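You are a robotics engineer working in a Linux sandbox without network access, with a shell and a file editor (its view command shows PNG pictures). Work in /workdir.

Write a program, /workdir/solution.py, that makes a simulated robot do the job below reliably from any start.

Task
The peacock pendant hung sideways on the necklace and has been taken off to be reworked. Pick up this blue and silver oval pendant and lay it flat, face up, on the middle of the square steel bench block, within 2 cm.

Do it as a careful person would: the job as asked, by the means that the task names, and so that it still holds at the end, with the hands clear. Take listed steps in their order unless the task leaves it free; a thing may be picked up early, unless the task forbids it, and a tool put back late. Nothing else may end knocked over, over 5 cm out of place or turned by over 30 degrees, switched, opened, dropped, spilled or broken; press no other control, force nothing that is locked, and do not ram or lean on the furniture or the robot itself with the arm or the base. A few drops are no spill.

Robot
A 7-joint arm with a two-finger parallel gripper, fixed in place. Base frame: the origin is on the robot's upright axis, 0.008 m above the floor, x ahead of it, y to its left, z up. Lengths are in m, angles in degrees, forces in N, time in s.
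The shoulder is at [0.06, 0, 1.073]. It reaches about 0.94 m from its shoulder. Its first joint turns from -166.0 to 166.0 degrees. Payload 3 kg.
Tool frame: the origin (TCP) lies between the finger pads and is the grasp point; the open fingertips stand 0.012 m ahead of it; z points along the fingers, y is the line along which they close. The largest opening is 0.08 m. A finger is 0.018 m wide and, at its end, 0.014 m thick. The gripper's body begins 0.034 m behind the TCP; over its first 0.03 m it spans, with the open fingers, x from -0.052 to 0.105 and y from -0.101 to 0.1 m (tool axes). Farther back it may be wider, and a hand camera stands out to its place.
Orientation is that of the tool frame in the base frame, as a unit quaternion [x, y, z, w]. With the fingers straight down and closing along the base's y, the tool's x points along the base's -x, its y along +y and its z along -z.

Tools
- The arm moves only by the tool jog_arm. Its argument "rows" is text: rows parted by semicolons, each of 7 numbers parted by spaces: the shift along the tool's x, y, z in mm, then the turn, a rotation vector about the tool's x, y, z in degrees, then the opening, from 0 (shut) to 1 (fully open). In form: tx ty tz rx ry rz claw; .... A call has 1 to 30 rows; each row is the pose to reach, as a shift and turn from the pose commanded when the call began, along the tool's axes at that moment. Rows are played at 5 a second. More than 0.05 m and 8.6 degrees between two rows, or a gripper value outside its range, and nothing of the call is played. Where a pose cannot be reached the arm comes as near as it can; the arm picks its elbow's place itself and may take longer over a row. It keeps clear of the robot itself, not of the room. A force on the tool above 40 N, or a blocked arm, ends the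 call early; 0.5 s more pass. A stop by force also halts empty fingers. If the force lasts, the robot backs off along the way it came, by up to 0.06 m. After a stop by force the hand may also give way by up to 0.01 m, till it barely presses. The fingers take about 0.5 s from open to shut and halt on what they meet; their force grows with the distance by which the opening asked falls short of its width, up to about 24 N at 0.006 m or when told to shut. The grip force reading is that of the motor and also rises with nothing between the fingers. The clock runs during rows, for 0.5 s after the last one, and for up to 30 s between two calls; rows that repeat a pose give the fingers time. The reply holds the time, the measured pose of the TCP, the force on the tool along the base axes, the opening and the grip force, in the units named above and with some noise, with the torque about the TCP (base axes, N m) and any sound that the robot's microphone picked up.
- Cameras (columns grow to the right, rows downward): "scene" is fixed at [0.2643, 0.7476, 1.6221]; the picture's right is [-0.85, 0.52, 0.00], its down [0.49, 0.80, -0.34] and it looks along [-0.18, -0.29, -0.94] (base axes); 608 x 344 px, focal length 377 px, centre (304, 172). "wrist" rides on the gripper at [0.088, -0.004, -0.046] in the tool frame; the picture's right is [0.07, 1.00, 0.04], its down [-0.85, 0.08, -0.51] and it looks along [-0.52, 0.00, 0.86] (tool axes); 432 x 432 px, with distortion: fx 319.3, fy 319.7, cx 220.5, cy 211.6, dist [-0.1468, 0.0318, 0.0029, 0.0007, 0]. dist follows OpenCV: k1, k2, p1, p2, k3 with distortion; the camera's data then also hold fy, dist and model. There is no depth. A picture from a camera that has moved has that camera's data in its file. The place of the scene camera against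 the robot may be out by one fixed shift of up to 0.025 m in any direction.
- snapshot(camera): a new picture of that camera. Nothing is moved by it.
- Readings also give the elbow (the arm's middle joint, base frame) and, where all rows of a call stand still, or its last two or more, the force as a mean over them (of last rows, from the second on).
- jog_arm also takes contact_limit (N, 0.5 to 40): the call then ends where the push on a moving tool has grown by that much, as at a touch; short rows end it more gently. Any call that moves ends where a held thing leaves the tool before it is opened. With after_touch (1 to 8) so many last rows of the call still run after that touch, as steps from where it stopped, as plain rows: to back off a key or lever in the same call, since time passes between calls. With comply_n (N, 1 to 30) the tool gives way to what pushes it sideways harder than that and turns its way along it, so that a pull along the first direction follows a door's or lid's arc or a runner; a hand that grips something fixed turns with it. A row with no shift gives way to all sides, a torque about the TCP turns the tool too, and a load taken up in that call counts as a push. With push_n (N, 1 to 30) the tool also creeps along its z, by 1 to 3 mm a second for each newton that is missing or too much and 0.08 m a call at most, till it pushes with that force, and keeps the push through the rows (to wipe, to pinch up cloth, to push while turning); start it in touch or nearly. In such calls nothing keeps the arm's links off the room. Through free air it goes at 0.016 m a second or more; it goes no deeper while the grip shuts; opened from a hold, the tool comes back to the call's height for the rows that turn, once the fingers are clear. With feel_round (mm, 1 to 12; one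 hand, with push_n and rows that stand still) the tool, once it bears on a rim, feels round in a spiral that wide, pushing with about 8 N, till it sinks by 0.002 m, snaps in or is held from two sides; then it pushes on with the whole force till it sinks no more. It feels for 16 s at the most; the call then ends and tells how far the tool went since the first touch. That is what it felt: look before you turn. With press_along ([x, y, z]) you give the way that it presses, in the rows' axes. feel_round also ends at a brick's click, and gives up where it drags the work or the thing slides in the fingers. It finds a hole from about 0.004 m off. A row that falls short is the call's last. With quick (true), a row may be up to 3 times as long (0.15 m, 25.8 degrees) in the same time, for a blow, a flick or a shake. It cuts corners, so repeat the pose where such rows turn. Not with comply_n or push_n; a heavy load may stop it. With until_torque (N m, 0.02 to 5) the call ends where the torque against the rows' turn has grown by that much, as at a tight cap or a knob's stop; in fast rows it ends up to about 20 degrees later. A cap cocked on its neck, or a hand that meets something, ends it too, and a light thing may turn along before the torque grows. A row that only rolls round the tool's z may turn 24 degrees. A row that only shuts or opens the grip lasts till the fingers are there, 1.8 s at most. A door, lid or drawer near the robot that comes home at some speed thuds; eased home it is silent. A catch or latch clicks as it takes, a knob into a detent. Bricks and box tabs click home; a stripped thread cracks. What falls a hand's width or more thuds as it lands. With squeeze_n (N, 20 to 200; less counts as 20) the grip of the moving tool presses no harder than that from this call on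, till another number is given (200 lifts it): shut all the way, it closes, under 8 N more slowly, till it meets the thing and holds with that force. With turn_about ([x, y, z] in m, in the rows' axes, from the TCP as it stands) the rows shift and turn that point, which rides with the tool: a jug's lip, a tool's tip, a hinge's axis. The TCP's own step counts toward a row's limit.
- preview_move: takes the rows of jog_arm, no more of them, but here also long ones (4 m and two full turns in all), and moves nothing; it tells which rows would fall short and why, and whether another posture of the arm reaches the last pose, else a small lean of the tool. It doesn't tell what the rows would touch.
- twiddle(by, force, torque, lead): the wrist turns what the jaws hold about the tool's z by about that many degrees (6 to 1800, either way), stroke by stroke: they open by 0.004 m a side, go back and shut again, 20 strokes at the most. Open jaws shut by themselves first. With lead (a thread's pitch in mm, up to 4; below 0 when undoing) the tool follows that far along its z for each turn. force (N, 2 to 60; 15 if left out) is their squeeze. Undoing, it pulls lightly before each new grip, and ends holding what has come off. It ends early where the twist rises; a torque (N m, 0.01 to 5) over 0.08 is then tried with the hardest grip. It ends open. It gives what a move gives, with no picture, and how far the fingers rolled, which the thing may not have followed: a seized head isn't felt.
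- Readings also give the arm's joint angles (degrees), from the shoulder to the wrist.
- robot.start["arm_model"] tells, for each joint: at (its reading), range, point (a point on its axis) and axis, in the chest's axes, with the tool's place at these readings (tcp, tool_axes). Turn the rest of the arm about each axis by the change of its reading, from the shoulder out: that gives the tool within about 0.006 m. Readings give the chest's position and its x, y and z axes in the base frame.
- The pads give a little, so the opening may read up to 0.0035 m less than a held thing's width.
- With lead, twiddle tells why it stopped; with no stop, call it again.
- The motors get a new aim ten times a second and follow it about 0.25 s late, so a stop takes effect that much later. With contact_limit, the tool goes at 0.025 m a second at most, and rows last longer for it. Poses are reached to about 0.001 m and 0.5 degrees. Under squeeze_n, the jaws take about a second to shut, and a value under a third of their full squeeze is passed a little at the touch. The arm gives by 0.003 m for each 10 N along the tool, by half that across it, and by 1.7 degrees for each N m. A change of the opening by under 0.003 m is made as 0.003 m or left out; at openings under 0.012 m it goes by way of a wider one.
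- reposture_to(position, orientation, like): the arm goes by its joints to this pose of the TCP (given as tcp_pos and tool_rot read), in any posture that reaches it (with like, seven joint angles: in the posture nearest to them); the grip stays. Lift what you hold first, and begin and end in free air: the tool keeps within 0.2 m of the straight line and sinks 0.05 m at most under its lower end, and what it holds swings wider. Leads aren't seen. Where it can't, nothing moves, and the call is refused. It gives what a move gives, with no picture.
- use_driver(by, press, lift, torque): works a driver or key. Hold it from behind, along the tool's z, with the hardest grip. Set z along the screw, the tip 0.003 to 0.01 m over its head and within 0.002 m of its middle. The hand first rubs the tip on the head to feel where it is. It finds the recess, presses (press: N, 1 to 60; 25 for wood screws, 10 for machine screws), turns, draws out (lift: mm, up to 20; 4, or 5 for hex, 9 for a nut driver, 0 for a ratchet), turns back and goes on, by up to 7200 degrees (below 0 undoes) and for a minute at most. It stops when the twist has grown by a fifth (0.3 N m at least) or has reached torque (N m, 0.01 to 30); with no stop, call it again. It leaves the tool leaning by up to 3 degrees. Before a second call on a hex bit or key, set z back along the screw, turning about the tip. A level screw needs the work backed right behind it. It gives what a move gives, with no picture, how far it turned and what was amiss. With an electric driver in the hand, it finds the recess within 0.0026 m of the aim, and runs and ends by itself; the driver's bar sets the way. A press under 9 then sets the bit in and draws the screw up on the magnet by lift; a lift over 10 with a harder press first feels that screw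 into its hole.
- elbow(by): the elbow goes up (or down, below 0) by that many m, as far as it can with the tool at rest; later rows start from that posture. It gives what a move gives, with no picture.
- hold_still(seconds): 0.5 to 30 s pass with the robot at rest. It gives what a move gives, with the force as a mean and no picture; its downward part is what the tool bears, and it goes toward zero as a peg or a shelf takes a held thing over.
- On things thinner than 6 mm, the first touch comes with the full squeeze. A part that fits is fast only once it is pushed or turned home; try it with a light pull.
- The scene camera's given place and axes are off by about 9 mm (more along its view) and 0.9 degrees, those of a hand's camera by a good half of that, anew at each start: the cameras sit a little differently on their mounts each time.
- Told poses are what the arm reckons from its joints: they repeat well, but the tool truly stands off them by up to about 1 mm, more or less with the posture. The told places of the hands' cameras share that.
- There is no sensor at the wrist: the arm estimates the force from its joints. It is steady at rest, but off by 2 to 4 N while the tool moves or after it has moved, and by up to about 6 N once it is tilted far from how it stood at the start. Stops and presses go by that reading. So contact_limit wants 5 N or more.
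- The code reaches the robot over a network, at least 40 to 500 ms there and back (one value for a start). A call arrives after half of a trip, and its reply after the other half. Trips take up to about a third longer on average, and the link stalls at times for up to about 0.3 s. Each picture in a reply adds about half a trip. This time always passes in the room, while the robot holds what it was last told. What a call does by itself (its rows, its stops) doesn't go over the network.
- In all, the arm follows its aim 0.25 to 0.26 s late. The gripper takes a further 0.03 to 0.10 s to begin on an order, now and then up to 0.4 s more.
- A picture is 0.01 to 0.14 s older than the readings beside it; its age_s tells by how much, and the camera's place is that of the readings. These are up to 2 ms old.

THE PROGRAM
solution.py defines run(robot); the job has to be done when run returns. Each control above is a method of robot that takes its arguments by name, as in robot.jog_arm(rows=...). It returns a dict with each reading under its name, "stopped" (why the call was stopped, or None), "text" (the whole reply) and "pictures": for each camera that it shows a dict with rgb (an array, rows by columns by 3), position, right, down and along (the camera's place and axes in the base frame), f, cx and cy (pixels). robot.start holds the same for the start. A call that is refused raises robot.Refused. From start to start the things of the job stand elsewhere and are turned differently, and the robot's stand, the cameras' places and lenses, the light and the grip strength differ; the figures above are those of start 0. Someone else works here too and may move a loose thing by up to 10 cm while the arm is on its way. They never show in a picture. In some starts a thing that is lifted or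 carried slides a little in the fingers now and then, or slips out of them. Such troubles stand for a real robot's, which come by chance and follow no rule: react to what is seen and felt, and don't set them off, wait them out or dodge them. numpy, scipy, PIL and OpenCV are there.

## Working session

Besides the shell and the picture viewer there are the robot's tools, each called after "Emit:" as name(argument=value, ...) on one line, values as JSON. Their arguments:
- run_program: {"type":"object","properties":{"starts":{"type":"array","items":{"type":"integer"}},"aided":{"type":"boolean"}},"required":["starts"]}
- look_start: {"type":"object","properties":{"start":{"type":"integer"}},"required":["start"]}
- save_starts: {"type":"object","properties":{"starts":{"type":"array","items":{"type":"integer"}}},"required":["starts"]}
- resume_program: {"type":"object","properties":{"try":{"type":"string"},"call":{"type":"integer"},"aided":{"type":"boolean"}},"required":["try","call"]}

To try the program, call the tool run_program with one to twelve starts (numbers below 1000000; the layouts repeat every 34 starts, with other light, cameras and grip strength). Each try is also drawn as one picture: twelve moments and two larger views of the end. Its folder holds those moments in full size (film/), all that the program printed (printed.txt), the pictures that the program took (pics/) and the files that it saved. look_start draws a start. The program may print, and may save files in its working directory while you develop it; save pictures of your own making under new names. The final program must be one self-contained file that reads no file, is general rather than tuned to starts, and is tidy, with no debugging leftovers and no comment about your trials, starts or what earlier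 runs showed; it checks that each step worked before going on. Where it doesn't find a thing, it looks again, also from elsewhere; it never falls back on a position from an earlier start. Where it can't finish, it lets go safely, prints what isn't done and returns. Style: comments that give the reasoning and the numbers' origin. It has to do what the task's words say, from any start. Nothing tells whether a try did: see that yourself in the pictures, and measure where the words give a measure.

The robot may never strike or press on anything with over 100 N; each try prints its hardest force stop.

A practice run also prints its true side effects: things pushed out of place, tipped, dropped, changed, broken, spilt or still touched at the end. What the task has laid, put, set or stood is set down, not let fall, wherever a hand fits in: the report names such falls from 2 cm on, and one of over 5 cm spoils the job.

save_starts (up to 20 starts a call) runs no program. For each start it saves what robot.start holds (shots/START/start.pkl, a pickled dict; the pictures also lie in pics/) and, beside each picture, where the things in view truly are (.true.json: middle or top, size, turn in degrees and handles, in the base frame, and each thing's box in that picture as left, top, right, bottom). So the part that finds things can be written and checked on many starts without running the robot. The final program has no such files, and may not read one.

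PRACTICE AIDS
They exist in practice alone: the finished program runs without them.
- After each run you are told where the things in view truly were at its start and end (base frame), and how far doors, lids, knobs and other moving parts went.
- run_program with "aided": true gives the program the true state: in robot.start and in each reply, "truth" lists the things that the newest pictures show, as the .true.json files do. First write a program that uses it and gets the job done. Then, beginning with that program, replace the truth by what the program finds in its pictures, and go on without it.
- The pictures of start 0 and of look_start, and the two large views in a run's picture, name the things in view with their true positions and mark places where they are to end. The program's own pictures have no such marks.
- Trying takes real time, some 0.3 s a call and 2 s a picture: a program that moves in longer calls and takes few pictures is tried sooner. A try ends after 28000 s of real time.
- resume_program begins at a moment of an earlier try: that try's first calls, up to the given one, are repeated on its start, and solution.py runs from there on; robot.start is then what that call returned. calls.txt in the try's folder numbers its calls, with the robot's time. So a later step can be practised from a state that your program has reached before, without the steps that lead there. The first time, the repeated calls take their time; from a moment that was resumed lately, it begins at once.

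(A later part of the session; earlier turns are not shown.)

```bash
cd /workdir && sed -n 1,560p solution.py
```

```text
"""Lays the peacock pendant flat and face up on the middle of the steel bench block.

The scene camera only suggests where to look. The hand camera is first calibrated on the grain
of the bench, which also gives the bench's height, and then measures the block and the pendant.
The pendant is pinched by its rim where the fingers have room, carried low over bare bench and set
down by touch. Each step is checked, and the job is taken up again from whatever is then seen: a
pendant that was moved or has slipped is fetched again, and one that lies face down is turned over.
"""
from dataclasses import dataclass
from itertools import combinations, product

import cv2
import numpy as np
from scipy.ndimage import map_coordinates, maximum_filter
from scipy.optimize import least_squares, minimize
from scipy.spatial.transform import Rotation

MM = 0.001

# The things' own sizes. They may differ by some percent, which the fits allow for.
STONE_AXES = (16.5 * MM, 11 * MM)  # half length and half width of the oval blue stone
RIM_HEIGHT = 4 * MM                # its widest line above what it lies on
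PENDANT_LENGTH = 38 * MM           # with the silver loop and wire at its ends
PENDANT_HEIGHT = 11 * MM           # with the silver peacock on its face
BLOCK_SIDE = 64 * MM
BLOCK_HEIGHT = 19 * MM

# The robot, from its description.
SHOULDER = np.array([0.06, 0.0])
REACH = 0.79                       # from the shoulder's axis, with the fingers straight down
LEAN_GAIN = 3.6 * MM               # more for each degree that the 0.21 m long hand points outwards
MOST_LEAN = 20                     # degrees; the gripper's body then still clears the block
MOST_LEAN_ON_CAMERA = 8            # the same towards the side where the camera stands out
STRAIGHT_ELBOW = 27                # degrees of the fourth joint, whose axis is set off by 8 cm
FULL_OPENING = 80 * MM
TIP = 12 * MM                      # fingertips ahead of the TCP
FINGER_WIDTH = 18 * MM
FINGER_THICKNESS = 14 * MM
EASE = 0.6 * MM                    # frees the fingertips after a touch, so that they drag nothing
TOUCH = 6.0                        # N; just over the 2 to 4 N error of the force reading

# A work bench's usual height. It only aims the first pictures, which measure the true one.
USUAL_BENCH = 0.75

# Heights of the TCP over the surface that is worked on.
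SEARCH_HEIGHT = 0.20               # the picture then covers the 10 cm that a thing may be moved
LOOK_HEIGHT = 0.09                 # about 2 px a mm, with the thing in the picture's middle
READY_HEIGHT = 0.045               # the fingertips still clear the tools, 3 cm at the tallest
CARRY_LIFT = 0.035                 # clears the block and the tools, and keeps any fall short

# The rim of a face-down pendant lies 4 to 7 mm up. With the hand rolled by so many degrees, the
# higher fingertip passes at 4.5 to 8 mm. The least that works is best: more rides over the stone.
TURN_OVER_ROLLS = (6.5, 8, 9.5, 11.5)
# On edge it falls towards the heavy peacock unless it leans well the other way. At 20 degrees
# over the block, the gripper's 0.2 m wide body still clears the tools.
LAY_OVER_ROLL = 20
ATTEMPTS = 14                      # a slip may take three: to carry it again, turn it and centre it


class GiveUp(Exception):
    """The job can't be finished; the text says what is missing."""


def unit(degrees):
    """Level unit vector(s) at the given heading(s)."""
    a = np.radians(degrees)
    return np.stack([np.cos(a), np.sin(a)], -1)


def wrap(degrees, about=0.0, period=360.0):
    return about + (degrees - about + period / 2) % period - period / 2


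def distance(a, b):
    return float(np.linalg.norm(np.subtract(a, b)))


def azimuth(xy):
    return float(np.degrees(np.arctan2(xy[1] - SHOULDER[1], xy[0] - SHOULDER[0])))


def pulled_in(xy, radius):
    """The place itself, or the one on the way to it that lies `radius` from the shoulder."""
    return SHOULDER + unit(azimuth(xy)) * min(radius, distance(xy, SHOULDER))


def blur(image, sigma):
    return cv2.GaussianBlur(image, (0, 0), sigma)


# ---------------------------------------------------------------- pictures

class View:
    """A picture with its camera. `mount` is the camera's true shift and turn from its told
    pose, in its own axes; `hidden` holds sets of points whose hulls cover the fingers."""

    def __init__(self, picture, mount=np.zeros(6), hidden=()):
        self.picture, self.hidden = picture, hidden
        told = np.array([picture["right"], picture["down"], picture["along"]], float).T
        self.origin = np.asarray(picture["position"]) + told @ mount[:3]
        self.axes = told @ Rotation.from_rotvec(mount[3:]).as_matrix()
        self.focal = np.array([picture["f"], picture.get("fy", picture["f"])], float)
        self.centre = np.array([picture["cx"], picture["cy"]], float)
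        self.dist = np.asarray(picture.get("dist", np.zeros(5)), float)

    def remounted(self, mount):
        return View(self.picture, mount, self.hidden)

    def project(self, points):
        c = (points - self.origin) @ self.axes
        # The clip keeps points far outside the picture from folding back into it.
        n = np.clip(c[..., :2] / np.maximum(c[..., 2:], 1e-6), -1.5, 1.5)
        x, y = n[..., 0], n[..., 1]
        k1, k2, p1, p2, k3 = self.dist
        r2 = x * x + y * y
        radial = 1 + r2 * (k1 + r2 * (k2 + r2 * k3))
        bent = np.stack([x * radial + 2 * p1 * x * y + p2 * (r2 + 2 * x * x),
                         y * radial + 2 * p2 * x * y + p1 * (r2 + 2 * y * y)], -1)
        return self.centre + self.focal * bent

    def on_plane(self, pixels, z):
        """Where the rays through these pixels meet the level plane at height z."""
        matrix = np.array([[self.focal[0], 0, self.centre[0]],
                           [0, self.focal[1], self.centre[1]], [0, 0, 1]])
        n = cv2.undistortPointsIter(np.asarray(pixels, float).reshape(-1, 1, 2), matrix, self.dist,
                                    None, None, (cv2.TERM_CRITERIA_COUNT, 20, 0))[:, 0]
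        rays = np.c_[n, np.ones(len(n))] @ self.axes.T
        return (self.origin + rays * (z - self.origin[2]) / rays[:, 2:])[:, :2]

    def aim(self, z):
        """The place at height z that lies in the picture's middle."""
        return self.on_plane(self.centre, z)[0]

    def carried_to(self, xy, z, new_z):
        """The place at height new_z that lies in line with the given one."""
        return self.origin[:2] + (xy - self.origin[:2]) * (self.origin[2] - new_z) / (self.origin[2] - z)

    def clear_pixels(self):
        clear = np.ones(self.picture["rgb"].shape[:2], np.uint8)
        for points in self.hidden:
            cv2.fillConvexPoly(clear, cv2.convexHull(self.project(points).astype(np.int32)), 0)
        return clear


class TopView:
    """A square of the level plane at height z as if seen from straight above, so that things
    have their true size and shape. Columns run along x and rows along y. Colours are
    logarithms: light, shade and colour cast then only add to them and drop out of differences."""

    def __init__(self, view, centre, half, step, z):
        self.step = step
        n = round(half / step)
        self.corner = np.asarray(centre, float) - n * step
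        ticks = np.arange(2 * n + 1) * step
        self.xy = self.corner + np.stack(np.meshgrid(ticks, ticks), -1)
        pixels = np.float32(view.project(np.dstack([self.xy, np.full(self.xy.shape[:2], z)])))
        # The slight blur and the 4 added grey levels keep the noise of dark pixels down.
        colour = np.log(blur(np.float32(view.picture["rgb"]), 0.6) + 4)
        self.colour = cv2.remap(colour, pixels, None, cv2.INTER_LINEAR, borderMode=cv2.BORDER_REPLICATE)
        self.seen = cv2.remap(view.clear_pixels(), pixels, None, cv2.INTER_NEAREST) > 0

    def sample(self, image, xy):
        cells = (np.asarray(xy) - self.corner) / self.step
        return map_coordinates(image, [cells[..., 1], cells[..., 0]], order=1, output=float)

    def shifted(self, image, offset):
        """The image's values at `offset` (in m) from each cell."""
        move = np.float32([[1, 0, -offset[0] / self.step], [0, 1, -offset[1] / self.step]])
        return cv2.warpAffine(np.float32(image), move, image.shape[::-1])

    def against_ground(self):
        """The colours less those of the ground about them: their median over 7 cm, in which
        the pendant or a tool's handle is the lesser part. OpenCV's wide median needs bytes,
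        and 45 steps for each unit of the logarithm just fit into one."""
        shrink = self.step * 21 / 0.07
        small = cv2.resize(self.colour, None, fx=shrink, fy=shrink, interpolation=cv2.INTER_AREA)
        ground = np.float32(cv2.medianBlur(np.uint8(small * 45 + 0.5), 21)) / 45
        return self.colour - cv2.resize(blur(ground, 1), self.seen.shape[::-1])

    def peaks(self, scores, headings, apart, count):
        """The best few (score, place, heading), from one map of scores for each heading."""
        best = np.max(scores, 0) * self.seen
        cells = np.argwhere((best == maximum_filter(best, round(apart / self.step))) & (best > 0))
        found = [(best[r, c], self.xy[r, c], headings[np.argmax([s[r, c] for s in scores])])
                 for r, c in cells]
        return sorted(found, key=lambda f: -f[0])[:count]


def slopes(image):
    """Slopes along x and y, per cell, less the broad part that soft shadows give."""
    sharp = blur(image, 0.7) - blur(image, 4)
    return cv2.Sobel(sharp, -1, 1, 0) / 8, cv2.Sobel(sharp, -1, 0, 1) / 8


# ---------------------------------------------------------------- the hand camera's calibration

def bench_grain(view, centre, z):
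    """The bench's fine speckle in cells of 1 mm, and the cells where nothing else shows."""
    top = TopView(view, centre, 0.13, MM, z)
    grey = top.colour.mean(2)
    grain = blur(grey, 0.8) - blur(grey, 3)
    spread = 1.5 * np.median(np.abs(grain[top.seen])) + 1e-6  # its standard deviation
    # Things stand off the plane and shadows move with the hand: their strong edges are left out.
    strong = cv2.blur(np.float32(np.abs(grain) > 4 * spread), (5, 5)) > 0.4
    bare = cv2.erode(np.uint8(top.seen & ~strong), np.ones((7, 7))) > 0
    return top, np.float32(np.clip(grain / spread, -3, 3) * bare), bare


def match_grain(first, second, search):
    """Places of 4 cm patches of speckle in one top view, and up to `search` cells off in another."""
    (top, grain, bare), (_, other, other_bare) = first, second
    other = np.pad(other, search)
    half, pairs = 20, []
    for r, c in product(range(0, len(grain) - 2 * half, half), repeat=2):
        patch = np.s_[r:r + 2 * half + 1, c:c + 2 * half + 1]
        if min(bare[patch].mean(), other_bare[patch].mean()) < 0.7:
            continue
        size = 2 * (half + search) + 1
        match = cv2.matchTemplate(other[r:r + size, c:c + size], grain[patch], cv2.TM_CCORR_NORMED)
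        _, best, _, (x, y) = cv2.minMaxLoc(match)
        # Unrelated speckle of this size correlates by about 0.25 at the most.
        if best > 0.3 and 0 < min(x, y) and max(x, y) < 2 * search:
            fine = [(a - b) / (2 * min(a - 2 * m + b, -1e-6))
                    for a, m, b in (match[y, x - 1:x + 2], match[y - 1:y + 2, x])]
            place = top.xy[r + half, c + half]
            pairs.append([place, place + (np.array([x, y]) - search + fine) * top.step])
    return np.reshape(pairs, (-1, 2, 2))


def calibrate(views, centre, z):
    """The camera's mount and the bench's height with which all views agree, or None."""
    fit = np.r_[np.zeros(6), z]
    for search in (30, 5):  # first over the whole error of the told poses, then what is left
        mounted = [view.remounted(fit[:6]) for view in views]
        grains = [bench_grain(view, centre, fit[6]) for view in mounted]
        matches = []
        for i, j in combinations(range(len(views)), 2):
            places = np.insert(match_grain(grains[i], grains[j], search), 2, fit[6], axis=2)
            if len(places) >= 8:
                matches.append((i, j, mounted[i].project(places[:, 0]), mounted[j].project(places[:, 1])))
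        if len({k for match in matches for k in match[:2]}) < len(views):
            return None

        def gaps(p):
            moved = [view.remounted(p[:6]) for view in views]
            return np.concatenate([moved[i].on_plane(a, p[6]) - moved[j].on_plane(b, p[6])
                                   for i, j, a, b in matches]).ravel() / MM

        # The mount is told to about 5 mm and 0.5 degrees; that holds what the views leave open.
        for loss in ("soft_l1", "cauchy"):
            fit = least_squares(lambda p: np.r_[gaps(p), p[:3] / (5 * MM), p[3:6] / np.radians(0.5)],
                                fit, loss=loss, x_scale=MM).x
        if abs(fit[6] - z) > 0.12:
            return None
    # The arm's own poses are good to 1 mm, so true matches agree better than that.
    return (fit[:6], fit[6]) if np.median(np.abs(gaps(fit))) < 0.7 else None


# ---------------------------------------------------------------- the block

@dataclass
class Block:
    xy: np.ndarray
    heading: float
    top: float

    def covers(self, xy, margin=0.0):
        along_sides = (np.asarray(xy) - self.xy) @ unit([self.heading, self.heading + 90]).T
        return np.abs(along_sides).max(-1) < BLOCK_SIDE / 2 + margin


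def straight_edges(gx, gy, normal):
    """How surely, 0 to 1, an edge with this normal passes each cell. Steel mirrors the room and
    may be lighter or darker than the bench, so any step counts, from some 2 % a cell."""
    across = np.linalg.norm(gx * normal[0] + gy * normal[1], axis=2)
    along = np.linalg.norm(gy * normal[0] - gx * normal[1], axis=2)
    return np.tanh(np.maximum(across - along, 0) / 0.02)


def side_points(normal, count):
    """Points along one side of the block's top, from its middle, short of the corners."""
    along = np.linspace(-0.42, 0.42, count)[:, None] * [-normal[1], normal[0]]
    return BLOCK_SIDE * (normal / 2 + along)


def find_blocks(view, centre, half, step, bench):
    """The best (score, Block): four straight edges round a mostly plain square of its size."""
    top = TopView(view, centre, half, step, bench + BLOCK_HEIGHT)
    gx, gy = slopes(top.colour)
    seen = cv2.erode(np.uint8(top.seen), np.ones((5, 5)))
    busy = np.tanh(np.linalg.norm(np.dstack([gx, gy]), axis=2) / 0.04)
    # The bead box's compartments are square too, but full of detail. The busiest third of the
    # places is left out, so that the pendant may lie on the block.
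    inner = [top.shifted(blur(busy, 2), p) for p in 0.35 * BLOCK_SIDE * unit(np.arange(0, 360, 30))]
    busy = np.mean(np.sort(inner, 0)[:8], 0)
    headings, scores = np.arange(0, 90, 4), []
    for heading in headings:
        sides = []
        for normal in unit([heading, heading + 90]):
            edges = straight_edges(gx, gy, normal) * seen
            sides += [np.mean([top.shifted(edges, p) for p in side_points(n, 9)], 0)
                      for n in (normal, -normal)]
        scores.append((np.mean(sides, 0) + np.min(sides, 0)) / 2 - busy)
    return [(score, Block(xy, heading, bench + BLOCK_HEIGHT))
            for score, xy, heading in top.peaks(scores, headings, BLOCK_SIDE, 3)]


def block_in_place(view, block):
    """Whether the sides that the hand leaves in view still lie where they were, to 3 mm."""
    top = TopView(view, block.xy, BLOCK_SIDE, MM, block.top)
    gx, gy = slopes(top.colour)
    seen = cv2.erode(np.float32(top.seen), np.ones((9, 9)))
    support = []
    for normal in unit(block.heading + np.arange(4) * 90):
        points = block.xy + side_points(normal, 30)
        points = points[top.sample(seen, points) > 0.99]
        if len(points) >= 10:
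            edges = straight_edges(gx, gy, normal)
            support.append(max(top.sample(edges, points + normal * d * MM).mean() for d in range(-3, 4)))
    return min(support, default=0.0) > 0.4  # a full edge gives 1, and the bench's grain about 0.2


# ---------------------------------------------------------------- the pendant

@dataclass
class Pendant:
    xy: np.ndarray      # the stone's middle
    ground: float       # the height of what it lies on
    heading: float      # of its long axis
    outline: float = 0  # how much of its rim lies on the oval, 0 to 1
    blue: float = 0     # the share of the oval that is deep blue
    bare: float = 0     # the share that has the stone's own tint, however dull the light makes it

    @property
    def plausible(self):
        # The peacock hides up to half of the rim, while a straight or round edge follows less
        # than a third of the oval. In between, the colour decides.
        return self.outline + min(self.blue, 0.1) > 0.4

    @property
    def face_up(self):
        # The silver peacock hides a good half of the face; the back is bare stone.
        return self.bare < 0.66

    def lies_like(self, other):
        # A slanted view shows the thick stone's side too, which shifts its outline by up to 3 mm
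        # and turns so plump an oval by up to 15 degrees. On edge, only its place can be compared.
        turn = abs(wrap(self.heading - other.heading, period=180)) if self.outline else 0
        return distance(self.xy, other.xy) < 4 * MM and turn < 20


def oval(heading, count, scale=1.0):
    """Points round the stone's rim, from its middle, and their outward normals."""
    a, b = STONE_AXES
    t = unit(np.arange(count) * 360 / count)
    axes = unit([heading, heading + 90])
    normals = t * [b, a] / np.linalg.norm(t * [b, a], axis=1)[:, None]
    return t * [a * scale, b * scale] @ axes, normals @ axes


def in_oval(offsets, heading, a, b):
    return np.hypot(offsets @ unit(heading) / a, offsets @ unit(heading + 90) / b) < 1


def blueness(colour):
    return colour[..., 2] - (colour[..., 0] + colour[..., 1]) / 2


def deep_blue(colour):
    """The cells that are at least half as blue and as dark against the ground as the stone is."""
    return (blueness(colour) > 0.25) & (colour[..., 0] < -0.5)


def stone_slopes(colour):
    """Slopes of how much a cell looks like the stone: bluer than the ground, and dark in red."""
    return slopes(np.clip(blueness(colour), 0, 0.5) + 0.6 * np.clip(-colour[..., 0], 0, 1.5))


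def guess_pendant(view, centre, half, ground, count):
    """The best (score, place, heading) for a dark, bluish oval of the pendant's size."""
    top = TopView(view, centre, half, 1.5 * MM, ground + RIM_HEIGHT)
    colour = top.against_ground()
    gx, gy = stone_slopes(colour)
    # Copper discs are as large and as dark, but red.
    tint = np.clip(0.6 + 3 * blur(blueness(colour), 4), 0.1, 1)
    # Parts of the pliers and of the robot fit the oval too, but go on beyond it.
    unlike_ground = np.minimum(np.abs(colour).max(2) / 0.5, 1)
    beyond = np.mean([top.shifted(unlike_ground, p) for p in 25 * MM * unit(np.arange(0, 360, 20))], 0)
    headings, scores = np.arange(0, 180, 20), []
    for heading in headings:
        rim = [top.shifted(np.tanh(np.maximum(-gx * n[0] - gy * n[1], 0) / 0.04), p)
               for p, n in zip(*oval(heading, 16))]
        scores.append(np.mean(rim, 0) * tint * (1 - 0.7 * beyond))
    return top.peaks(scores, headings, 30 * MM, count)


def fit_pendant(view, xy, heading, ground):
    """Fits the oval to the stone's rim near a guess, in a hand camera's picture."""
    top = TopView(view, xy, 45 * MM, 0.5 * MM, ground + RIM_HEIGHT)
    colour = blur(top.against_ground(), 1)
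    blue = np.clip(blueness(colour) / 0.5, 0, 1)
    gx, gy = stone_slopes(colour)

    def outline(p):  # p: shift in mm, turn in steps of 5 degrees, size in steps of 5 %
        points, normals = oval(heading + 5 * p[2], 64, 1 + 0.05 * p[3])
        points = points + xy + p[:2] * MM
        inward = -top.sample(gx, points) * normals[:, 0] - top.sample(gy, points) * normals[:, 1]
        spilt = top.sample(blue, points + normals * 1.5 * MM)
        return np.mean(np.tanh(np.maximum(inward, 0) / 0.06) - 0.7 * spilt)

    starts = [np.array([*p, 0.0]) for p in product(range(-4, 5, 2), range(-4, 5, 2), range(-9, 10, 3))]
    fits = [minimize(lambda p: 0.04 * p[3] ** 2 - outline(p), start, method="Nelder-Mead",
                     options={"initial_simplex": start + np.vstack([np.zeros(4), np.eye(4)]),
                              "xatol": 0.05, "fatol": 1e-3})
            for start in sorted(starts, key=outline)[-4:]]
    p = min(fits, key=lambda fit: fit.fun).x
    middle, turned = xy + p[:2] * MM, heading + 5 * p[2]
    inside = in_oval(top.xy - middle, turned, *(0.9 * np.array(STONE_AXES)))
    tint = blueness(colour)[inside]
    return Pendant(middle, ground, turned, outline(p), deep_blue(colour)[inside].mean(),
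                   np.mean(tint > 0.4 * np.percentile(tint, 90)))


def find_leaning_pendant(view, bench, block):
    """A pendant that has slid off the block may stand against its side, where it shows as a
    strip of blue and not as an oval. Gives it as if it lay along that side, or None."""
    top = TopView(view, block.xy, 1.3 * BLOCK_SIDE, MM, block.top - RIM_HEIGHT)
    blue, steel = blur(blueness(top.colour), 1), block.covers(top.xy)
    if top.seen[steel].mean() < 0.5:
        return None
    blue -= max(np.median(blue[top.seen & steel]), np.median(blue[top.seen & ~steel]))
    beside = block.covers(top.xy, PENDANT_HEIGHT + 3 * MM) & ~block.covers(top.xy, -3 * MM)
    cells = top.xy[beside & top.seen & (blue > 0.2)]
    # The stone's rim alone covers some 100 square mm, and a bead 30.
    if len(cells) < 50:
        return None
    offset = cells.mean(0) - block.xy
    outwards = max(block.heading + np.arange(4) * 90, key=lambda heading: offset @ unit(heading))
    along = unit(outwards + 90)
    # Half its thickness and its lean put its middle about 8 mm off the side.
    xy = block.xy + (BLOCK_SIDE / 2 + 8 * MM) * unit(outwards) + (offset @ along) * along
    return Pendant(xy, bench, outwards + 90)


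def find_propped_pendant(view, near, bench, block):
    """A pendant that has fallen may stand on edge against a tool. It is then told by its colour
    and its length alone, and so only within the 12 cm that it may have rolled. Or gives None."""
    top = TopView(view, near, 0.12, MM, bench + STONE_AXES[1])
    colour = blur(top.against_ground(), 0.8)
    red, green, blue = cv2.split(colour)
    stone = deep_blue(colour) & top.seen
    # Gaps of 4 mm are bridged, as the silver wire crosses the stone.
    count, labels = cv2.connectedComponents(cv2.dilate(np.uint8(stone), np.ones((5, 5))))
    for patch in sorted((stone & (labels == k) for k in range(1, count)), key=np.sum, reverse=True):
        cells = top.xy[patch]
        if len(cells) < 80:  # square mm, a little under its rim's area
            break
        xy, along = cells.mean(0), np.linalg.eigh(np.cov(cells.T))[1][:, 1]
        # Its blue outdoes its green by about 0.5, and that of steel or turquoise by half as much.
        # The purple pliers' handles have more red than green.
        like_stone = np.median((blue - green)[patch]) > 0.33 and np.median((green - red)[patch]) > 0
        if like_stone and 0.55 < np.ptp(cells @ along) / PENDANT_LENGTH < 1.1 and not block.covers(xy):
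            return Pendant(xy, bench, np.degrees(np.arctan2(along[1], along[0])))
    return None


def find_pendant(view, centre, half, bench, block, fallen_near):
    """The pendant in a hand camera's picture, on the block or else on the bench, or None."""
    def best(ground, middle, span, possible):
        fits = [fit_pendant(view, xy, heading, ground)
                for _, xy, heading in guess_pendant(view, middle, span, ground, 4) if possible(xy)]
        return max((p for p in fits if p.plausible), key=lambda p: p.outline + min(p.blue, 0.3), default=None)

    # It may overhang the block by half. One that lies behind the block shows in nearly the same
    # place, but with that half of its rim hidden.
    on_block = best(block.top, block.xy, BLOCK_SIDE, lambda xy: block.covers(xy, 6 * MM))
    if on_block and block.covers(on_block.xy, (2 if on_block.outline > 0.45 else -4) * MM):
        return on_block
    flat = best(bench, centre, half, lambda xy: not block.covers(xy))
    # On edge, one side of it may still follow the oval, with more blue in it than its face has.
    if flat and not flat.outline < 0.45 < flat.blue:
        return flat
    propped = None if fallen_near is None else find_propped_pendant(view, fallen_near, bench, block)
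    return find_leaning_pendant(view, bench, block) or propped or flat


def stone_side(view, tcp, heading):
    """On which side along the tool's y, 1 or -1, the back of a pendant held on edge lies: the
    blue stone rests on one pad and the peacock on the other."""
    top = TopView(view, tcp[:2], 20 * MM, 0.5 * MM, tcp[2] - 4 * MM)
    across = (top.xy - tcp[:2]) @ unit(heading + 90)
    blue = blueness(top.colour)
    blue = np.clip(blue - np.median(blue) - 0.2, 0, 0.3) * (np.abs(across) < PENDANT_HEIGHT)
    return 1 if (blue * across).sum() > 0 else -1


# ---------------------------------------------------------------- the grasp and the way

@dataclass
class Grasp:
    turn: float         # of the hand from the pendant's long axis
    shift: float        # along the pads, from the pendant's middle
    room: float         # between each open finger and the pendant

    @property
    def span(self):
        """The pendant's width along the line in which the fingers close."""
        c, s = unit(self.turn)
        return 2 * float(np.hypot(STONE_AXES[1] * c, PENDANT_LENGTH / 2 * s))

    def place(self, pendant):
        return pendant.xy + self.shift * unit(pendant.heading + self.turn)


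def not_bench(top):
    """The cells of a top view that show something other than the bench, lit or in shadow."""
    colour = blur(top.against_ground(), 0.8)
    tinted = np.linalg.norm(colour - colour.mean(2, keepdims=True), axis=2) > 0.15
    # Shadows are dark too, so grey things are told by their sharp edges: 6 % a mm and more.
    sharp = np.hypot(*slopes(top.colour.mean(2))) > 0.06
    return (tinted | sharp) & top.seen


def without_specks(cells):
    """A 6 mm bead covers some 28 cells; specks of under a third of that are the bench's grain."""
    _, labels, stats, _ = cv2.connectedComponentsWithStats(np.uint8(cells))
    return cells & (stats[labels, cv2.CC_STAT_AREA] >= 9)


def clutter(view, pendant, block):
    """The places about the pendant where something else stands, and how much each one counts."""
    if pendant.ground == block.top:
        return np.zeros((0, 2)), np.zeros(0)
    top = TopView(view, pendant.xy, 0.07, MM, pendant.ground + RIM_HEIGHT)
    taken = not_bench(top)
    # The pendant itself, with 5 mm for its shadow; its top shows further from the camera than it is.
    lean = view.carried_to(pendant.xy, pendant.ground + PENDANT_HEIGHT, pendant.ground + RIM_HEIGHT) - pendant.xy
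    for part, scale in ((0, 1), (0.4, 0.95), (1, 0.75)):
        taken &= ~in_oval(top.xy - pendant.xy - part * lean, pendant.heading,
                          scale * PENDANT_LENGTH / 2 + 5 * MM, scale * STONE_AXES[1] + 5 * MM)
    # What is a third redder than the bench is neither pendant nor shadow, however close it lies. It
    # counts fivefold: a handle that is pinched by a few square mm would be carried off too.
    red, green, _ = cv2.split(blur(top.against_ground(), 0.8))
    weights = np.maximum(without_specks(taken) | block.covers(top.xy, 2 * MM),
                         5 * without_specks((red - green > 0.3) & top.seen))
    return top.xy[weights > 0], weights[weights > 0]


def plan_grasp(view, pendant, block, failed):
    """The grasp whose fingers come down and close over bare bench. It is best straight across
    the stone's middle with room to spare; `failed` holds the turns that didn't work here."""
    cells, weights = clutter(view, pendant, block)

    def cost(grasp):
        heading = pendant.heading + grasp.turn
        offsets = np.abs((cells - grasp.place(pendant)) @ unit([heading, heading + 90]).T)
        gaps = (offsets - [FINGER_WIDTH / 2, grasp.span / 2 + grasp.room + FINGER_THICKNESS]).max(1)
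        # Each square mm under a finger counts in full, and less so up to 3 mm beside it.
        crowding = np.clip(1 - gaps / (3 * MM), 0, 1) @ weights
        awkward = 0.4 * abs(grasp.turn) + 2 * abs(grasp.shift) / MM - 0.8 * grasp.room / MM
```

```bash
cd /workdir && sed -n 561,1095p solution.py
```

```text
        # Two failures outweigh a turn by 30 degrees.
        tried = 10 * sum(abs(wrap(grasp.turn - turn, period=180)) < 25 for turn in failed)
        # The hand leans along its heading, so only the outward part of that adds to the reach.
        outwards = abs(unit(heading) @ unit(azimuth(pendant.xy)))
        beyond = distance(grasp.place(pendant), SHOULDER) - REACH - MOST_LEAN * LEAN_GAIN * outwards ** 2
        return crowding + awkward + tried + 10 * max(beyond / MM, 0)

    # The hand is placed to about 2 mm, so 3 mm is the least room; a 4 mm shift leaves the
    # stone's widest point well on the 18 mm pads.
    return min((Grasp(turn, shift * MM, room * MM) for turn, shift, room in
                product(range(-80, 91, 10), (0, -2, 2, -4, 4), (7, 5, 3))), key=cost)


def plan_way(views, start, block, bench):
    """The corners, none or one, of a way to the block that leads over bare bench. Should the
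    pendant fall, it then strikes no bead and lodges against no tool."""
    middle = (start + block.xy) / 2
    tops = [TopView(view, middle, 0.25, MM, bench + RIM_HEIGHT) for view in views]
    top = tops[0]
    # From the side, the block and the pendant seem up to 2 cm larger than they are.
    others = ~block.covers(top.xy, 0.02) & (np.linalg.norm(top.xy - start, axis=2) > PENDANT_LENGTH / 2 + 0.02)
    taken = np.any([without_specks(not_bench(t)) for t in tops], 0) & others
    room = cv2.distanceTransform(np.uint8(~taken), cv2.DIST_L2, 3) * MM
    # It bounces about 3 cm. A stretch over a thing counts as ten over bare bench, and an unseen one as two.
    risk = 2 - np.any([t.seen for t in tops], 0) + 9 * np.exp(-(np.minimum(room, 1) / 0.03) ** 2)

    def cost(corners):  # a corner has to save as much as 2 cm of way
        return sum(0.02 + distance(a, b) * top.sample(risk, np.linspace(a, b, 40)).mean()
                   for a, b in zip([start, *corners], [*corners, block.xy]))

    places = middle + np.array(list(product(np.linspace(-0.1, 0.1, 11), repeat=2)))
    return min([[], *([xy] for xy in places if distance(xy, SHOULDER) < REACH)], key=cost)


# ---------------------------------------------------------------- the arm

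FINGERS_DOWN = Rotation.from_euler("Y", 180, degrees=True)


def hand_rotation(heading, lean=0.0, roll=0.0):
    """Fingers down, with the camera looking along `heading`. `lean` turns the camera towards
    straight down, and `roll` raises the finger on the tool's +y side."""
    return Rotation.from_euler("ZYX", [heading, lean, roll], degrees=True) * FINGERS_DOWN


def free_heading(heading, xy):
    """The same heading, counted so that a turn to it stays in the last joint's range. That joint
    reads about azimuth less heading, and the middle of its range is -45 degrees."""
    return wrap(heading, azimuth(xy) + 45)


def reaching_lean(xy, heading):
    """The lean that points the fingers outwards to a place beyond their upright reach. It is
    twice the least, which then also does for a heading 45 degrees off the arm's line."""
    needed = max(distance(xy, SHOULDER) - REACH, 0) / LEAN_GAIN
    return np.clip(-2 * needed * unit(heading) @ unit(azimuth(xy)), -MOST_LEAN_ON_CAMERA, MOST_LEAN)


class Arm:
    def __init__(self, robot):
        self.robot = robot
        self.state = robot.start
        self.opening = FULL_OPENING  # as last asked for
        self.mount = np.zeros(6)

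    @property
    def position(self):
        return np.array(self.state["tcp_pos"])

    @property
    def rotation(self):
        return Rotation.from_quat(self.state["tool_rot"])

    @property
    def angles(self):
        """Heading, lean and roll."""
        heading, lean, roll = (self.rotation * FINGERS_DOWN.inv()).as_euler("ZYX", degrees=True)
        return np.array([free_heading(heading, self.position), lean, roll])

    @property
    def heading(self):
        return self.angles[0]

    @property
    def width(self):
        return self.state["gripper_width"]

    @property
    def tips(self):
        """The height of the fingertips' lowest corner."""
        corner = [FINGER_WIDTH / 2, self.width / 2 + FINGER_THICKNESS, TIP]
        return self.position[2] - np.abs(self.rotation.as_matrix()[2]) @ corner

    @property
    def holding(self):
        # Less than 4 mm is the wire or the loop at most, even with the pads' give.
        return self.opening == 0 and self.width > 4 * MM

    @property
    def on_edge(self):
        """The pendant is held by its two faces, and not across its rim."""
        return self.holding and self.width < PENDANT_HEIGHT + 2 * MM

    @property
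    def across_rim(self):
        # The reading may fall short of the stone's width by the pads' 3.5 mm of give.
        return self.holding and self.width > 2 * STONE_AXES[1] - 5 * MM

    def play(self, rows, **options):
        """Plays rows of (shift in m, turn in degrees, opening in m). True unless it was stopped."""
        text = ";".join(" ".join(f"{v:.3f}" for v in (*np.divide(shift, MM), *turn, opening / FULL_OPENING))
                        for shift, turn, opening in rows)
        self.state = self.robot.jog_arm(rows=text, **options)
        return not self.state["stopped"]

    def move(self, xy, z, heading=None, lean=0.0, roll=0.0, step=0.04, **options):
        """Goes in a straight line, by `step` a row. True unless it was stopped. The rows are
        reckoned from the measured pose, as a stop or the end of its reach resets the arm's aim."""
        start, goal = self.position, np.array([*xy, z])
        first = self.angles
        heading = first[0] if heading is None else free_heading(heading, xy)
        last = np.array([heading, lean + reaching_lean(xy, heading), roll])
        # Rows may turn 8.6 degrees; 20 of them at 7.5 keep a call under half a turn.
        count = int(np.ceil(max(distance(start, goal) / step, distance(first, last) / 7.5, 1)))
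        for parts in np.array_split(np.arange(1, count + 1) / count, np.ceil(count / 20)):
            here, back = self.position, self.rotation.inv()
            # Rows may shift 5 cm, so one of 4 cm can't make up for a call that fell further short.
            if distance(here, start + (goal - start) * (parts[0] - 1 / count)) > 8 * MM:
                return False
            rows = [(back.apply(start + (goal - start) * part - here),
                     (back * hand_rotation(*(first + (last - first) * part))).as_rotvec(degrees=True),
                     self.opening) for part in parts]
            if not self.play(rows + rows[-1:], **options):  # the repeated row lets it come to rest
                return False
        return True

    def take_posture(self, joints):
        """Goes by its joints, to the pose that the arm's model gives for these angles."""
        model = self.robot.start["arm_model"]
        tcp, tool = np.array(model["tcp"]), Rotation.from_matrix(np.transpose(model["tool_axes"]))
        for k in reversed(range(len(joints))):
            turn = Rotation.from_rotvec(np.multiply(model["axis"][k], joints[k] - model["at"][k]), degrees=True)
            tcp, tool = model["point"][k] + turn.apply(tcp - model["point"][k]), turn * tool
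        self.state = self.robot.reposture_to(position=(tcp + self.state["chest position"]).tolist(),
                                             orientation=tool.as_quat().tolist(), like=list(map(float, joints)))

    def unfold(self, out):
        """Takes the working posture towards azimuth `out`: elbow up, fingers down, 1 m high."""
        working = [out, 5, 0, 120, 0, 55, 0]
        try:
            self.take_posture(working)
        except self.robot.Refused:
            # The arm may be hooked behind the camera mast on its stand. It then swings its
            # forearm off the mast, stretches up and back, and turns round on the mast's inner side.
            joints = np.array(self.state["joint angles"], float)
            base, swung = joints[0], joints[2] + 35
            for goal in ([base, joints[1], swung, *joints[3:]], [base, -30, swung, 30, 0, 100, 45],
                         [base, -30, 0, 30, 0, 100, 45], [base, -30, 0, 130, 0, 70, 0], working):
                # In legs of 45 degrees the tool stays well within the 0.2 m that it may stray.
                for leg in np.linspace(joints, goal, int(np.abs(goal - joints).max() / 45) + 2)[1:]:
                    self.take_posture(leg)
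                joints = np.array(goal, float)

    def rise(self, height, step=0.02):
        """Straight back along the fingers."""
        count = max(int(np.ceil(height / step)), 1)
        return self.play([((0, 0, -height * (k + 1) / count), (0, 0, 0), self.opening) for k in range(count)])

    def rise_to(self, z):
        """True if the TCP is then at least about that high. A fingertip that chatters on the
        block may stop the first tries."""
        for _ in range(8):
            if self.position[2] < z - 8 * MM:
                self.rise(z - self.position[2])
            self.free_elbow(z)
            if self.position[2] > z - 8 * MM:
                return True
        return False

    def free_elbow(self, z):
        """At the end of its reach the elbow may pass through straight, and rows don't bring it
        back. It is then bent again by the joints, with the hand a little nearer and over z."""
        joints = self.state["joint angles"]
        if joints[3] < STRAIGHT_ELBOW:
            xy = pulled_in(self.position[:2], min(distance(self.position[:2], SHOULDER), REACH) - 0.02)
            self.state = self.robot.reposture_to(
                position=[*xy.tolist(), float(max(z, self.position[2])) + 0.01],
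                orientation=hand_rotation(self.heading).as_quat().tolist(),
                like=[azimuth(xy), 50, 0, 80, 0, 50, float(azimuth(xy) - self.heading)])

    def touch_down(self, xy, ground, roll=0.0):
        """Sinks until it touches, and tells if it did. It aims 6 mm under the ground, for the
        error of that height and the arm's give; rows of 2.5 mm keep the touch light."""
        return not self.move(xy, ground + TIP - 6 * MM, roll=roll, step=2.5 * MM, contact_limit=TOUCH)

    def set_opening(self, opening):
        """By 6 mm a row, so that the fingers meet and leave the pendant slowly. When it rolls
        between the pads the robot takes it for lost and halts them, so they are told again."""
        self.opening = opening
        for _ in range(3):
            steps = np.linspace(self.width, opening, int(abs(opening - self.width) / (6 * MM)) + 2)[1:]
            if self.play([((0, 0, 0), (0, 0, 0), np.clip(w, 0, FULL_OPENING)) for w in (*steps, opening)]):
                break

    def look(self):
        """A picture by the hand camera, with the fingers and what they hold marked as hidden."""
        picture = self.robot.snapshot(camera="wrist")["pictures"]["wrist"]
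        inner = self.width / 2
        # With 3 mm to spare. The fingers spread outwards on their way to the gripper's body.
        x, outer = FINGER_WIDTH / 2 + 3 * MM, inner + FINGER_THICKNESS + 3 * MM
        finger = [*product((-x, x), (inner - 3 * MM, outer), (TIP + 3 * MM, -TIP)),
                  *product((-x, x), (outer, outer + 0.03), (-0.034,))]
        hidden = [np.array(finger) * [1, side, 1] for side in (-1, 1)]
        if self.opening == 0:
            x = PENDANT_LENGTH / 2 + 3 * MM
            hidden.append(np.array(list(product((-x, x), (-inner, inner), (0, TIP + 3 * MM)))))
        return View(picture, self.mount, [self.position + self.rotation.apply(h) for h in hidden])


# ---------------------------------------------------------------- the job

class Job:
    def __init__(self, robot):
        self.robot = robot
        self.arm = Arm(robot)
        self.scene = View(robot.start["pictures"]["scene"])
        self.bench = USUAL_BENCH
        self.block = None
        self.failed_grasps = []   # (the pendant's place, the hand's heading)
        self.last_handled = None  # where the hand was when the last go at the pendant ended
        self.surveys = []         # the wide pictures, which show what stands on the way

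    def look_from(self, xy, z, heading=None, lean=0.0):
        """Rises first where it has to, so that it never travels among the things."""
        arm = self.arm
        if not arm.rise_to(min(z, self.bench + LOOK_HEIGHT)):
            raise GiveUp("the hand could not be lifted, so the pendant's place was not checked")
        arm.move(xy, z, azimuth(xy) if heading is None else heading, lean)
        return arm.look()

    # ---- finding things

    def scene_hints(self, thing):
        """Places within reach where the scene picture may show the thing, best first."""
        centre = self.scene.aim(self.bench)
        if thing == "block":
            places = [block.xy for _, block in find_blocks(self.scene, centre, 0.45, 2 * MM, self.bench)]
        else:
            places = [xy for _, xy, _ in guess_pendant(self.scene, centre, 0.45, self.bench, 12)]
        # The scene camera's places are out by up to 5 cm; the robot's stand fills the first 30.
        # It is aimed at the work, and 45 degrees from there the arm would be off the bench.
        return [xy for xy in places if 0.3 < distance(xy, SHOULDER) < REACH + 0.05
                and abs(wrap(azimuth(xy) - azimuth(centre))) < 45][:4]

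    def places_to_look(self, thing, last_seen):
        """Where it was last seen, what the scene camera suggests, and then all the bench nearby."""
        if last_seen is not None:
            yield last_seen
        else:
            yield from self.scene_hints(thing)
        centre = self.scene.aim(self.bench)
        # A new scene picture, with the arm drawn back and to the side so that it hides little.
        aside = SHOULDER + 0.42 * unit(azimuth(centre) + 45)
        self.look_from(aside, self.bench + SEARCH_HEIGHT)
        self.scene = View(self.robot.snapshot(camera="scene")["pictures"]["scene"])
        yield from self.scene_hints(thing)
        for radius, turns in ((0.48, range(40, -41, -20)), (0.68, range(-30, 31, 15))):
            for turn in turns:
                yield SHOULDER + radius * unit(azimuth(centre) + turn)

    def survey(self, xy):
        """A wide picture about a place. The camera looks outwards, so the hand stays short of it."""
        short = pulled_in(xy, min(distance(xy, SHOULDER) - 0.02, REACH - 0.08))
        self.surveys.append(self.look_from(short, self.bench + SEARCH_HEIGHT))
        return self.surveys[-1]

    def calibrate_camera(self):
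        """Five pictures of one patch of bench. A step aside gives its height roughly, a step down
        and a turn give the camera's level errors, and a lean its error in height."""
        arm = self.arm
        for hint in [*self.scene_hints("block")[:1], self.scene.aim(self.bench), *self.scene_hints("pendant")]:
            spot = pulled_in(hint, 0.58)  # where the leaning hand is still well within reach
            out = azimuth(spot)
            views = [self.look_from(spot + side * 0.025 * unit(out + 90), self.bench + 0.23, out)
                     for side in (-1, 1)]
            rough = calibrate(views, spot, self.bench)
            if rough is None:
                continue
            z = rough[1] + 0.11
            views += [self.look_from(spot, z, out), self.look_from(spot, z, out + 110),
                      self.look_from(spot + 0.07 * unit(out + 110), z + 0.01, out + 110, lean=25)]
            arm.move(spot, z + 0.03)
            exact = calibrate(views, spot, rough[1])
            if exact is not None:
                arm.mount, self.bench = exact
                return
        raise GiveUp("the bench top could not be measured, so the pendant was left where it is")

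    def block_in(self, view):
        found = find_blocks(view, view.aim(self.bench), 0.18, MM, self.bench)
        # Two edges alone, as at some other thing's corner, can score no more than 0.25.
        return found[0][1] if found and found[0][0] > 0.27 else None

    def locate_block(self, last_seen=None):
        for xy in self.places_to_look("block", last_seen):
            self.block = self.block_in(self.survey(xy))
            if self.block:
                return
        raise GiveUp("the bench block was not found, so the pendant is not on it")

    def pendant_in(self, view, half=0.12):
        return find_pendant(view, view.aim(self.bench), half, self.bench, self.block, self.last_handled)

    def locate_pendant(self):
        for xy in self.places_to_look("pendant", self.last_handled):
            pendant = self.pendant_in(self.survey(xy), 0.2)
            if pendant:
                return pendant
        raise GiveUp("the pendant was not found, so it is not known to be on the block")

    # ---- handling

    def hand_heading(self, axis, xy):
        """The fingers close alike either way round. Takes the way nearer to the one wished for,
        of those that leave the last joint 20 degrees from its ends."""
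        middle, wish = azimuth(xy) + 45, self.arm.heading
        if self.block.covers(xy, 0.05) and not self.block.covers(xy):
            wish = azimuth(self.block.xy - xy + SHOULDER)  # seen from this side, the block hides nothing
        if distance(xy, SHOULDER) > REACH + 0.01:
            wish = azimuth(xy) + 180  # with the camera outermost, the hand can lean further
        return wrap(axis, np.clip(wrap(wish, middle), middle - 70, middle + 70), period=180)

    def line_up(self, pendant):
        """Brings the open fingers just over the pendant. Someone may move it meanwhile, so it
        has to lie the same in two pictures. Gives it and the grasp, or Nones if lost."""
        arm, earlier = self.arm, []
        for _ in range(6):
            heading = self.hand_heading(pendant.heading, pendant.xy)
            # Face down it lies askew, and looks round unless the camera is nearly right over it.
            over = pendant.xy + (0 if pendant.face_up else 0.05) * unit(heading)
            view = self.look_from(pulled_in(over, REACH - 0.02), pendant.ground + LOOK_HEIGHT, heading)
            aimed_at, pendant = pendant, self.pendant_in(view)
            if pendant is None:
                break
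            if distance(aimed_at.xy, pendant.xy) > 0.02:  # it is measured best in the picture's middle
                continue
            failed = [heading - pendant.heading for xy, heading in self.failed_grasps
                      if distance(xy, pendant.xy) < 0.01]
            grasp = plan_grasp(view, pendant, self.block, failed)
            arm.opening = grasp.span + 2 * grasp.room
            heading = self.hand_heading(pendant.heading + grasp.turn, pendant.xy)
            if abs(heading - arm.heading) > 20:
                arm.move(arm.position[:2], arm.position[2], heading)
            arm.move(grasp.place(pendant), pendant.ground + READY_HEIGHT, heading, step=0.02)
            view = arm.look()
            again = fit_pendant(view, pendant.xy, pendant.heading, pendant.ground)
            if not (again.plausible and pendant.lies_like(again)):
                again = self.pendant_in(view)
            # The block may hide it from this low; then two of the pictures from higher up will do.
            if (again and pendant.lies_like(again)) or any(map(pendant.lies_like, earlier)):
                return pendant, grasp
            earlier.append(pendant)
            pendant = again or pendant
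        return None, None

    def feel_ground(self, xy, ground):
        """Lowers the open fingers until their tips touch the ground, and eases them just off it.
        False if they meet something else, as a touch over 3 mm early or a push aside shows."""
        arm = self.arm
        if not arm.touch_down(xy, ground):
            arm.move(xy, ground + arm.position[2] - arm.tips)  # both fingers are beside the block
        if arm.tips > ground + 3 * MM or distance(arm.position[:2], xy) > 3 * MM:
            return False
        arm.rise(EASE)
        return True

    def pick_up(self, pendant, grasp):
        """Pinches the pendant by its rim. True if it is held."""
        arm = self.arm
        # The rim is only 4 mm up and a higher grip rolls the stone over.
        if self.feel_ground(grasp.place(pendant), pendant.ground):
            arm.set_opening(0.0)
            if arm.on_edge or (arm.across_rim and arm.width < grasp.span + 3 * MM):
                return True
            arm.set_opening(grasp.span + 2 * grasp.room)
        self.failed_grasps.append((pendant.xy, arm.heading))
        return False

    def stand_on_edge(self, pendant):
        """Pinches the face-down pendant with one fingertip under its rim and the other just over
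        it, which rolls it upright between the pads. Its back then faces the higher finger. Gives
        that finger's side along the tool's y, 1 or -1, or None if the pendant isn't held so."""
        arm, opening = self.arm, 2 * STONE_AXES[1] + 8 * MM
        arm.set_opening(opening)
        if not self.feel_ground(pendant.xy, pendant.ground):
            return None
        level = arm.position[2]
        # It lies askew on its peacock and yields to one side first, so both sides are tried.
        for roll, side in product(TURN_OVER_ROLLS, (1, -1)):
            # The lower finger's outer corner stays just off the block, and the rim between the pads.
            c, s = unit(roll)
            arm.move(pendant.xy - side * (TIP - RIM_HEIGHT) * s * unit(arm.heading + 90),
                     level + (opening / 2 + FINGER_THICKNESS) * s - TIP * (1 - c), roll=side * roll)
            arm.set_opening(0.0)
            if arm.on_edge:
                return side
            escaped = not arm.across_rim
            arm.set_opening(opening)
            if escaped:
                break
        return None

    def carry_to_block(self):
        """Brings the pendant over the block's middle, in line with the arm. False if it was lost."""
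        arm = self.arm
        z = self.bench + TIP + CARRY_LIFT
        corners = plan_way(self.surveys, arm.position[:2], self.block, self.bench)
        for _ in range(7):
            if not arm.holding:
                break
            heading = self.hand_heading(azimuth(self.block.xy), self.block.xy)
            if arm.position[2] < z - 4 * MM:
                arm.move(arm.position[:2], z, step=0.01)
                arm.free_elbow(z)
            elif corners:
                arm.move(corners.pop(), z, (arm.heading + heading) / 2, step=0.025)
            elif arm.move(self.block.xy, z, heading, step=0.025):
                if block_in_place(arm.look(), self.block):
                    break
                self.locate_block(self.block.xy)
        return arm.holding

    def set_down(self, back_side=None):
        """Lowers the pendant until it is borne, and lets go. Should the block have been taken
        away, it comes to lie on the bench."""
        arm, xy = self.arm, self.arm.position[:2]
        for _ in range(2):  # an early touch is felt for again: the force reading may have erred
            if arm.holding and not arm.on_edge:
                arm.touch_down(xy, self.bench)
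            if arm.tips < self.block.top + 3 * MM:
                break
        # A pendant that has slid in the pads may roll on edge, on the way or at the touch.
        if arm.on_edge:
            self.lay_over(back_side or stone_side(arm.look(), arm.position, arm.heading))
        elif arm.holding:
            arm.rise(1 * MM)  # fingers that open while they press on the block drag it along
            arm.set_opening(max(arm.width, 2 * STONE_AXES[1]) + 12 * MM)

    def lay_over(self, back_side):
        """Sets a pendant that is held on edge down with its back on the lower pad of the rolled
        hand, and lets it slide off that pad onto its back."""
        arm, roll = self.arm, -back_side * LAY_OVER_ROLL
        xy, z = arm.position[:2], self.bench + TIP + CARRY_LIFT
        arm.move(xy, z, step=5 * MM)
        # The hand rolls towards the robot, where it doesn't run out of reach.
        arm.move(xy, z, azimuth(xy) + 90 * back_side)
        if arm.holding:
            arm.move(xy, z, roll=roll)
        if arm.holding:
            arm.touch_down(xy, self.bench, roll)
        if not arm.holding:
            return
        # It first stands loose between the pads. The lower finger sinks as it opens, so the hand
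        # draws back by as much, and by 1.5 mm more to keep it off the block.
        arm.rise(1.5 * MM)
        gaps = np.array([2, 2, 2, 2, 5, 8, 11, 14, 17, 20, 20]) * MM
        slope = np.tan(np.radians(LAY_OVER_ROLL))
        arm.opening = PENDANT_HEIGHT + gaps[-1]
        arm.play([((0, 0, -slope * gap / 2), (0, 0, 0), PENDANT_HEIGHT + gap) for gap in gaps])

    def inspect(self):
        """The pendant as it lies now, with the block measured anew from the same picture."""
        self.arm.opening = max(self.arm.opening, 2 * STONE_AXES[1] + 12 * MM)
        view = self.look_from(pulled_in(self.arm.position[:2], REACH - 0.02),
                              self.block.top + LOOK_HEIGHT + 0.03, self.arm.heading)
        block = self.block_in(view)
        if block:
            self.block = block
        elif self.block.covers(self.arm.position[:2]) and not block_in_place(view, self.block):
            self.locate_block(self.block.xy)
        return self.pendant_in(view)

    def centred(self, pendant):
        # Half of the 2 cm that are allowed; the rest is left for the error of measuring.
        return pendant.ground == self.block.top and distance(pendant.xy, self.block.xy) < 0.01

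    def handle(self, pendant):
        """One go at the pendant, from lining up to letting go. It ends where a step fails."""
        pendant, grasp = self.line_up(pendant)
        if pendant is None:
            return
        # It is turned over only on the block and in line with the arm: the hand can then roll
        # to either side, clear of the tools and within reach.
        turning = (self.centred(pendant) and not pendant.face_up
                   and abs(wrap(pendant.heading - azimuth(pendant.xy), period=180)) < 20)
        back_side = self.stand_on_edge(pendant) if turning else None
        held = back_side is not None if turning else self.pick_up(pendant, grasp)
        if held and self.carry_to_block():
            self.set_down(back_side)

    def bring_to_block(self, pendant):
        for _ in range(ATTEMPTS):
            self.handle(pendant)
            self.last_handled = self.arm.position[:2]
            pendant = self.inspect() or self.locate_pendant()
            if self.centred(pendant) and pendant.face_up:
                return
        raise GiveUp("the pendant could not be laid face up on the block's middle")

    def do(self):
        self.arm.unfold(azimuth(self.scene.aim(self.bench)))
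        self.calibrate_camera()
        self.locate_block()
        self.bring_to_block(self.locate_pendant())

    def withdraw(self):
        """Puts down whatever is still held and leaves the hand well clear."""
        arm = self.arm
        if arm.holding:
            self.set_down()
        if arm.rise_to(self.bench + LOOK_HEIGHT):
            arm.move(pulled_in(arm.position[:2], 0.6), max(self.bench + SEARCH_HEIGHT, arm.position[2]))


def run(robot):
    job = Job(robot)
    try:
        job.do()
        print("Done: the pendant lies face up on the middle of the bench block.")
    except (GiveUp, robot.Refused) as reason:
        print(f"Not done: {reason}.")
    try:
        job.withdraw()
    except robot.Refused as reason:
        print(f"Not done: the hand was not drawn clear: {reason}.")
```

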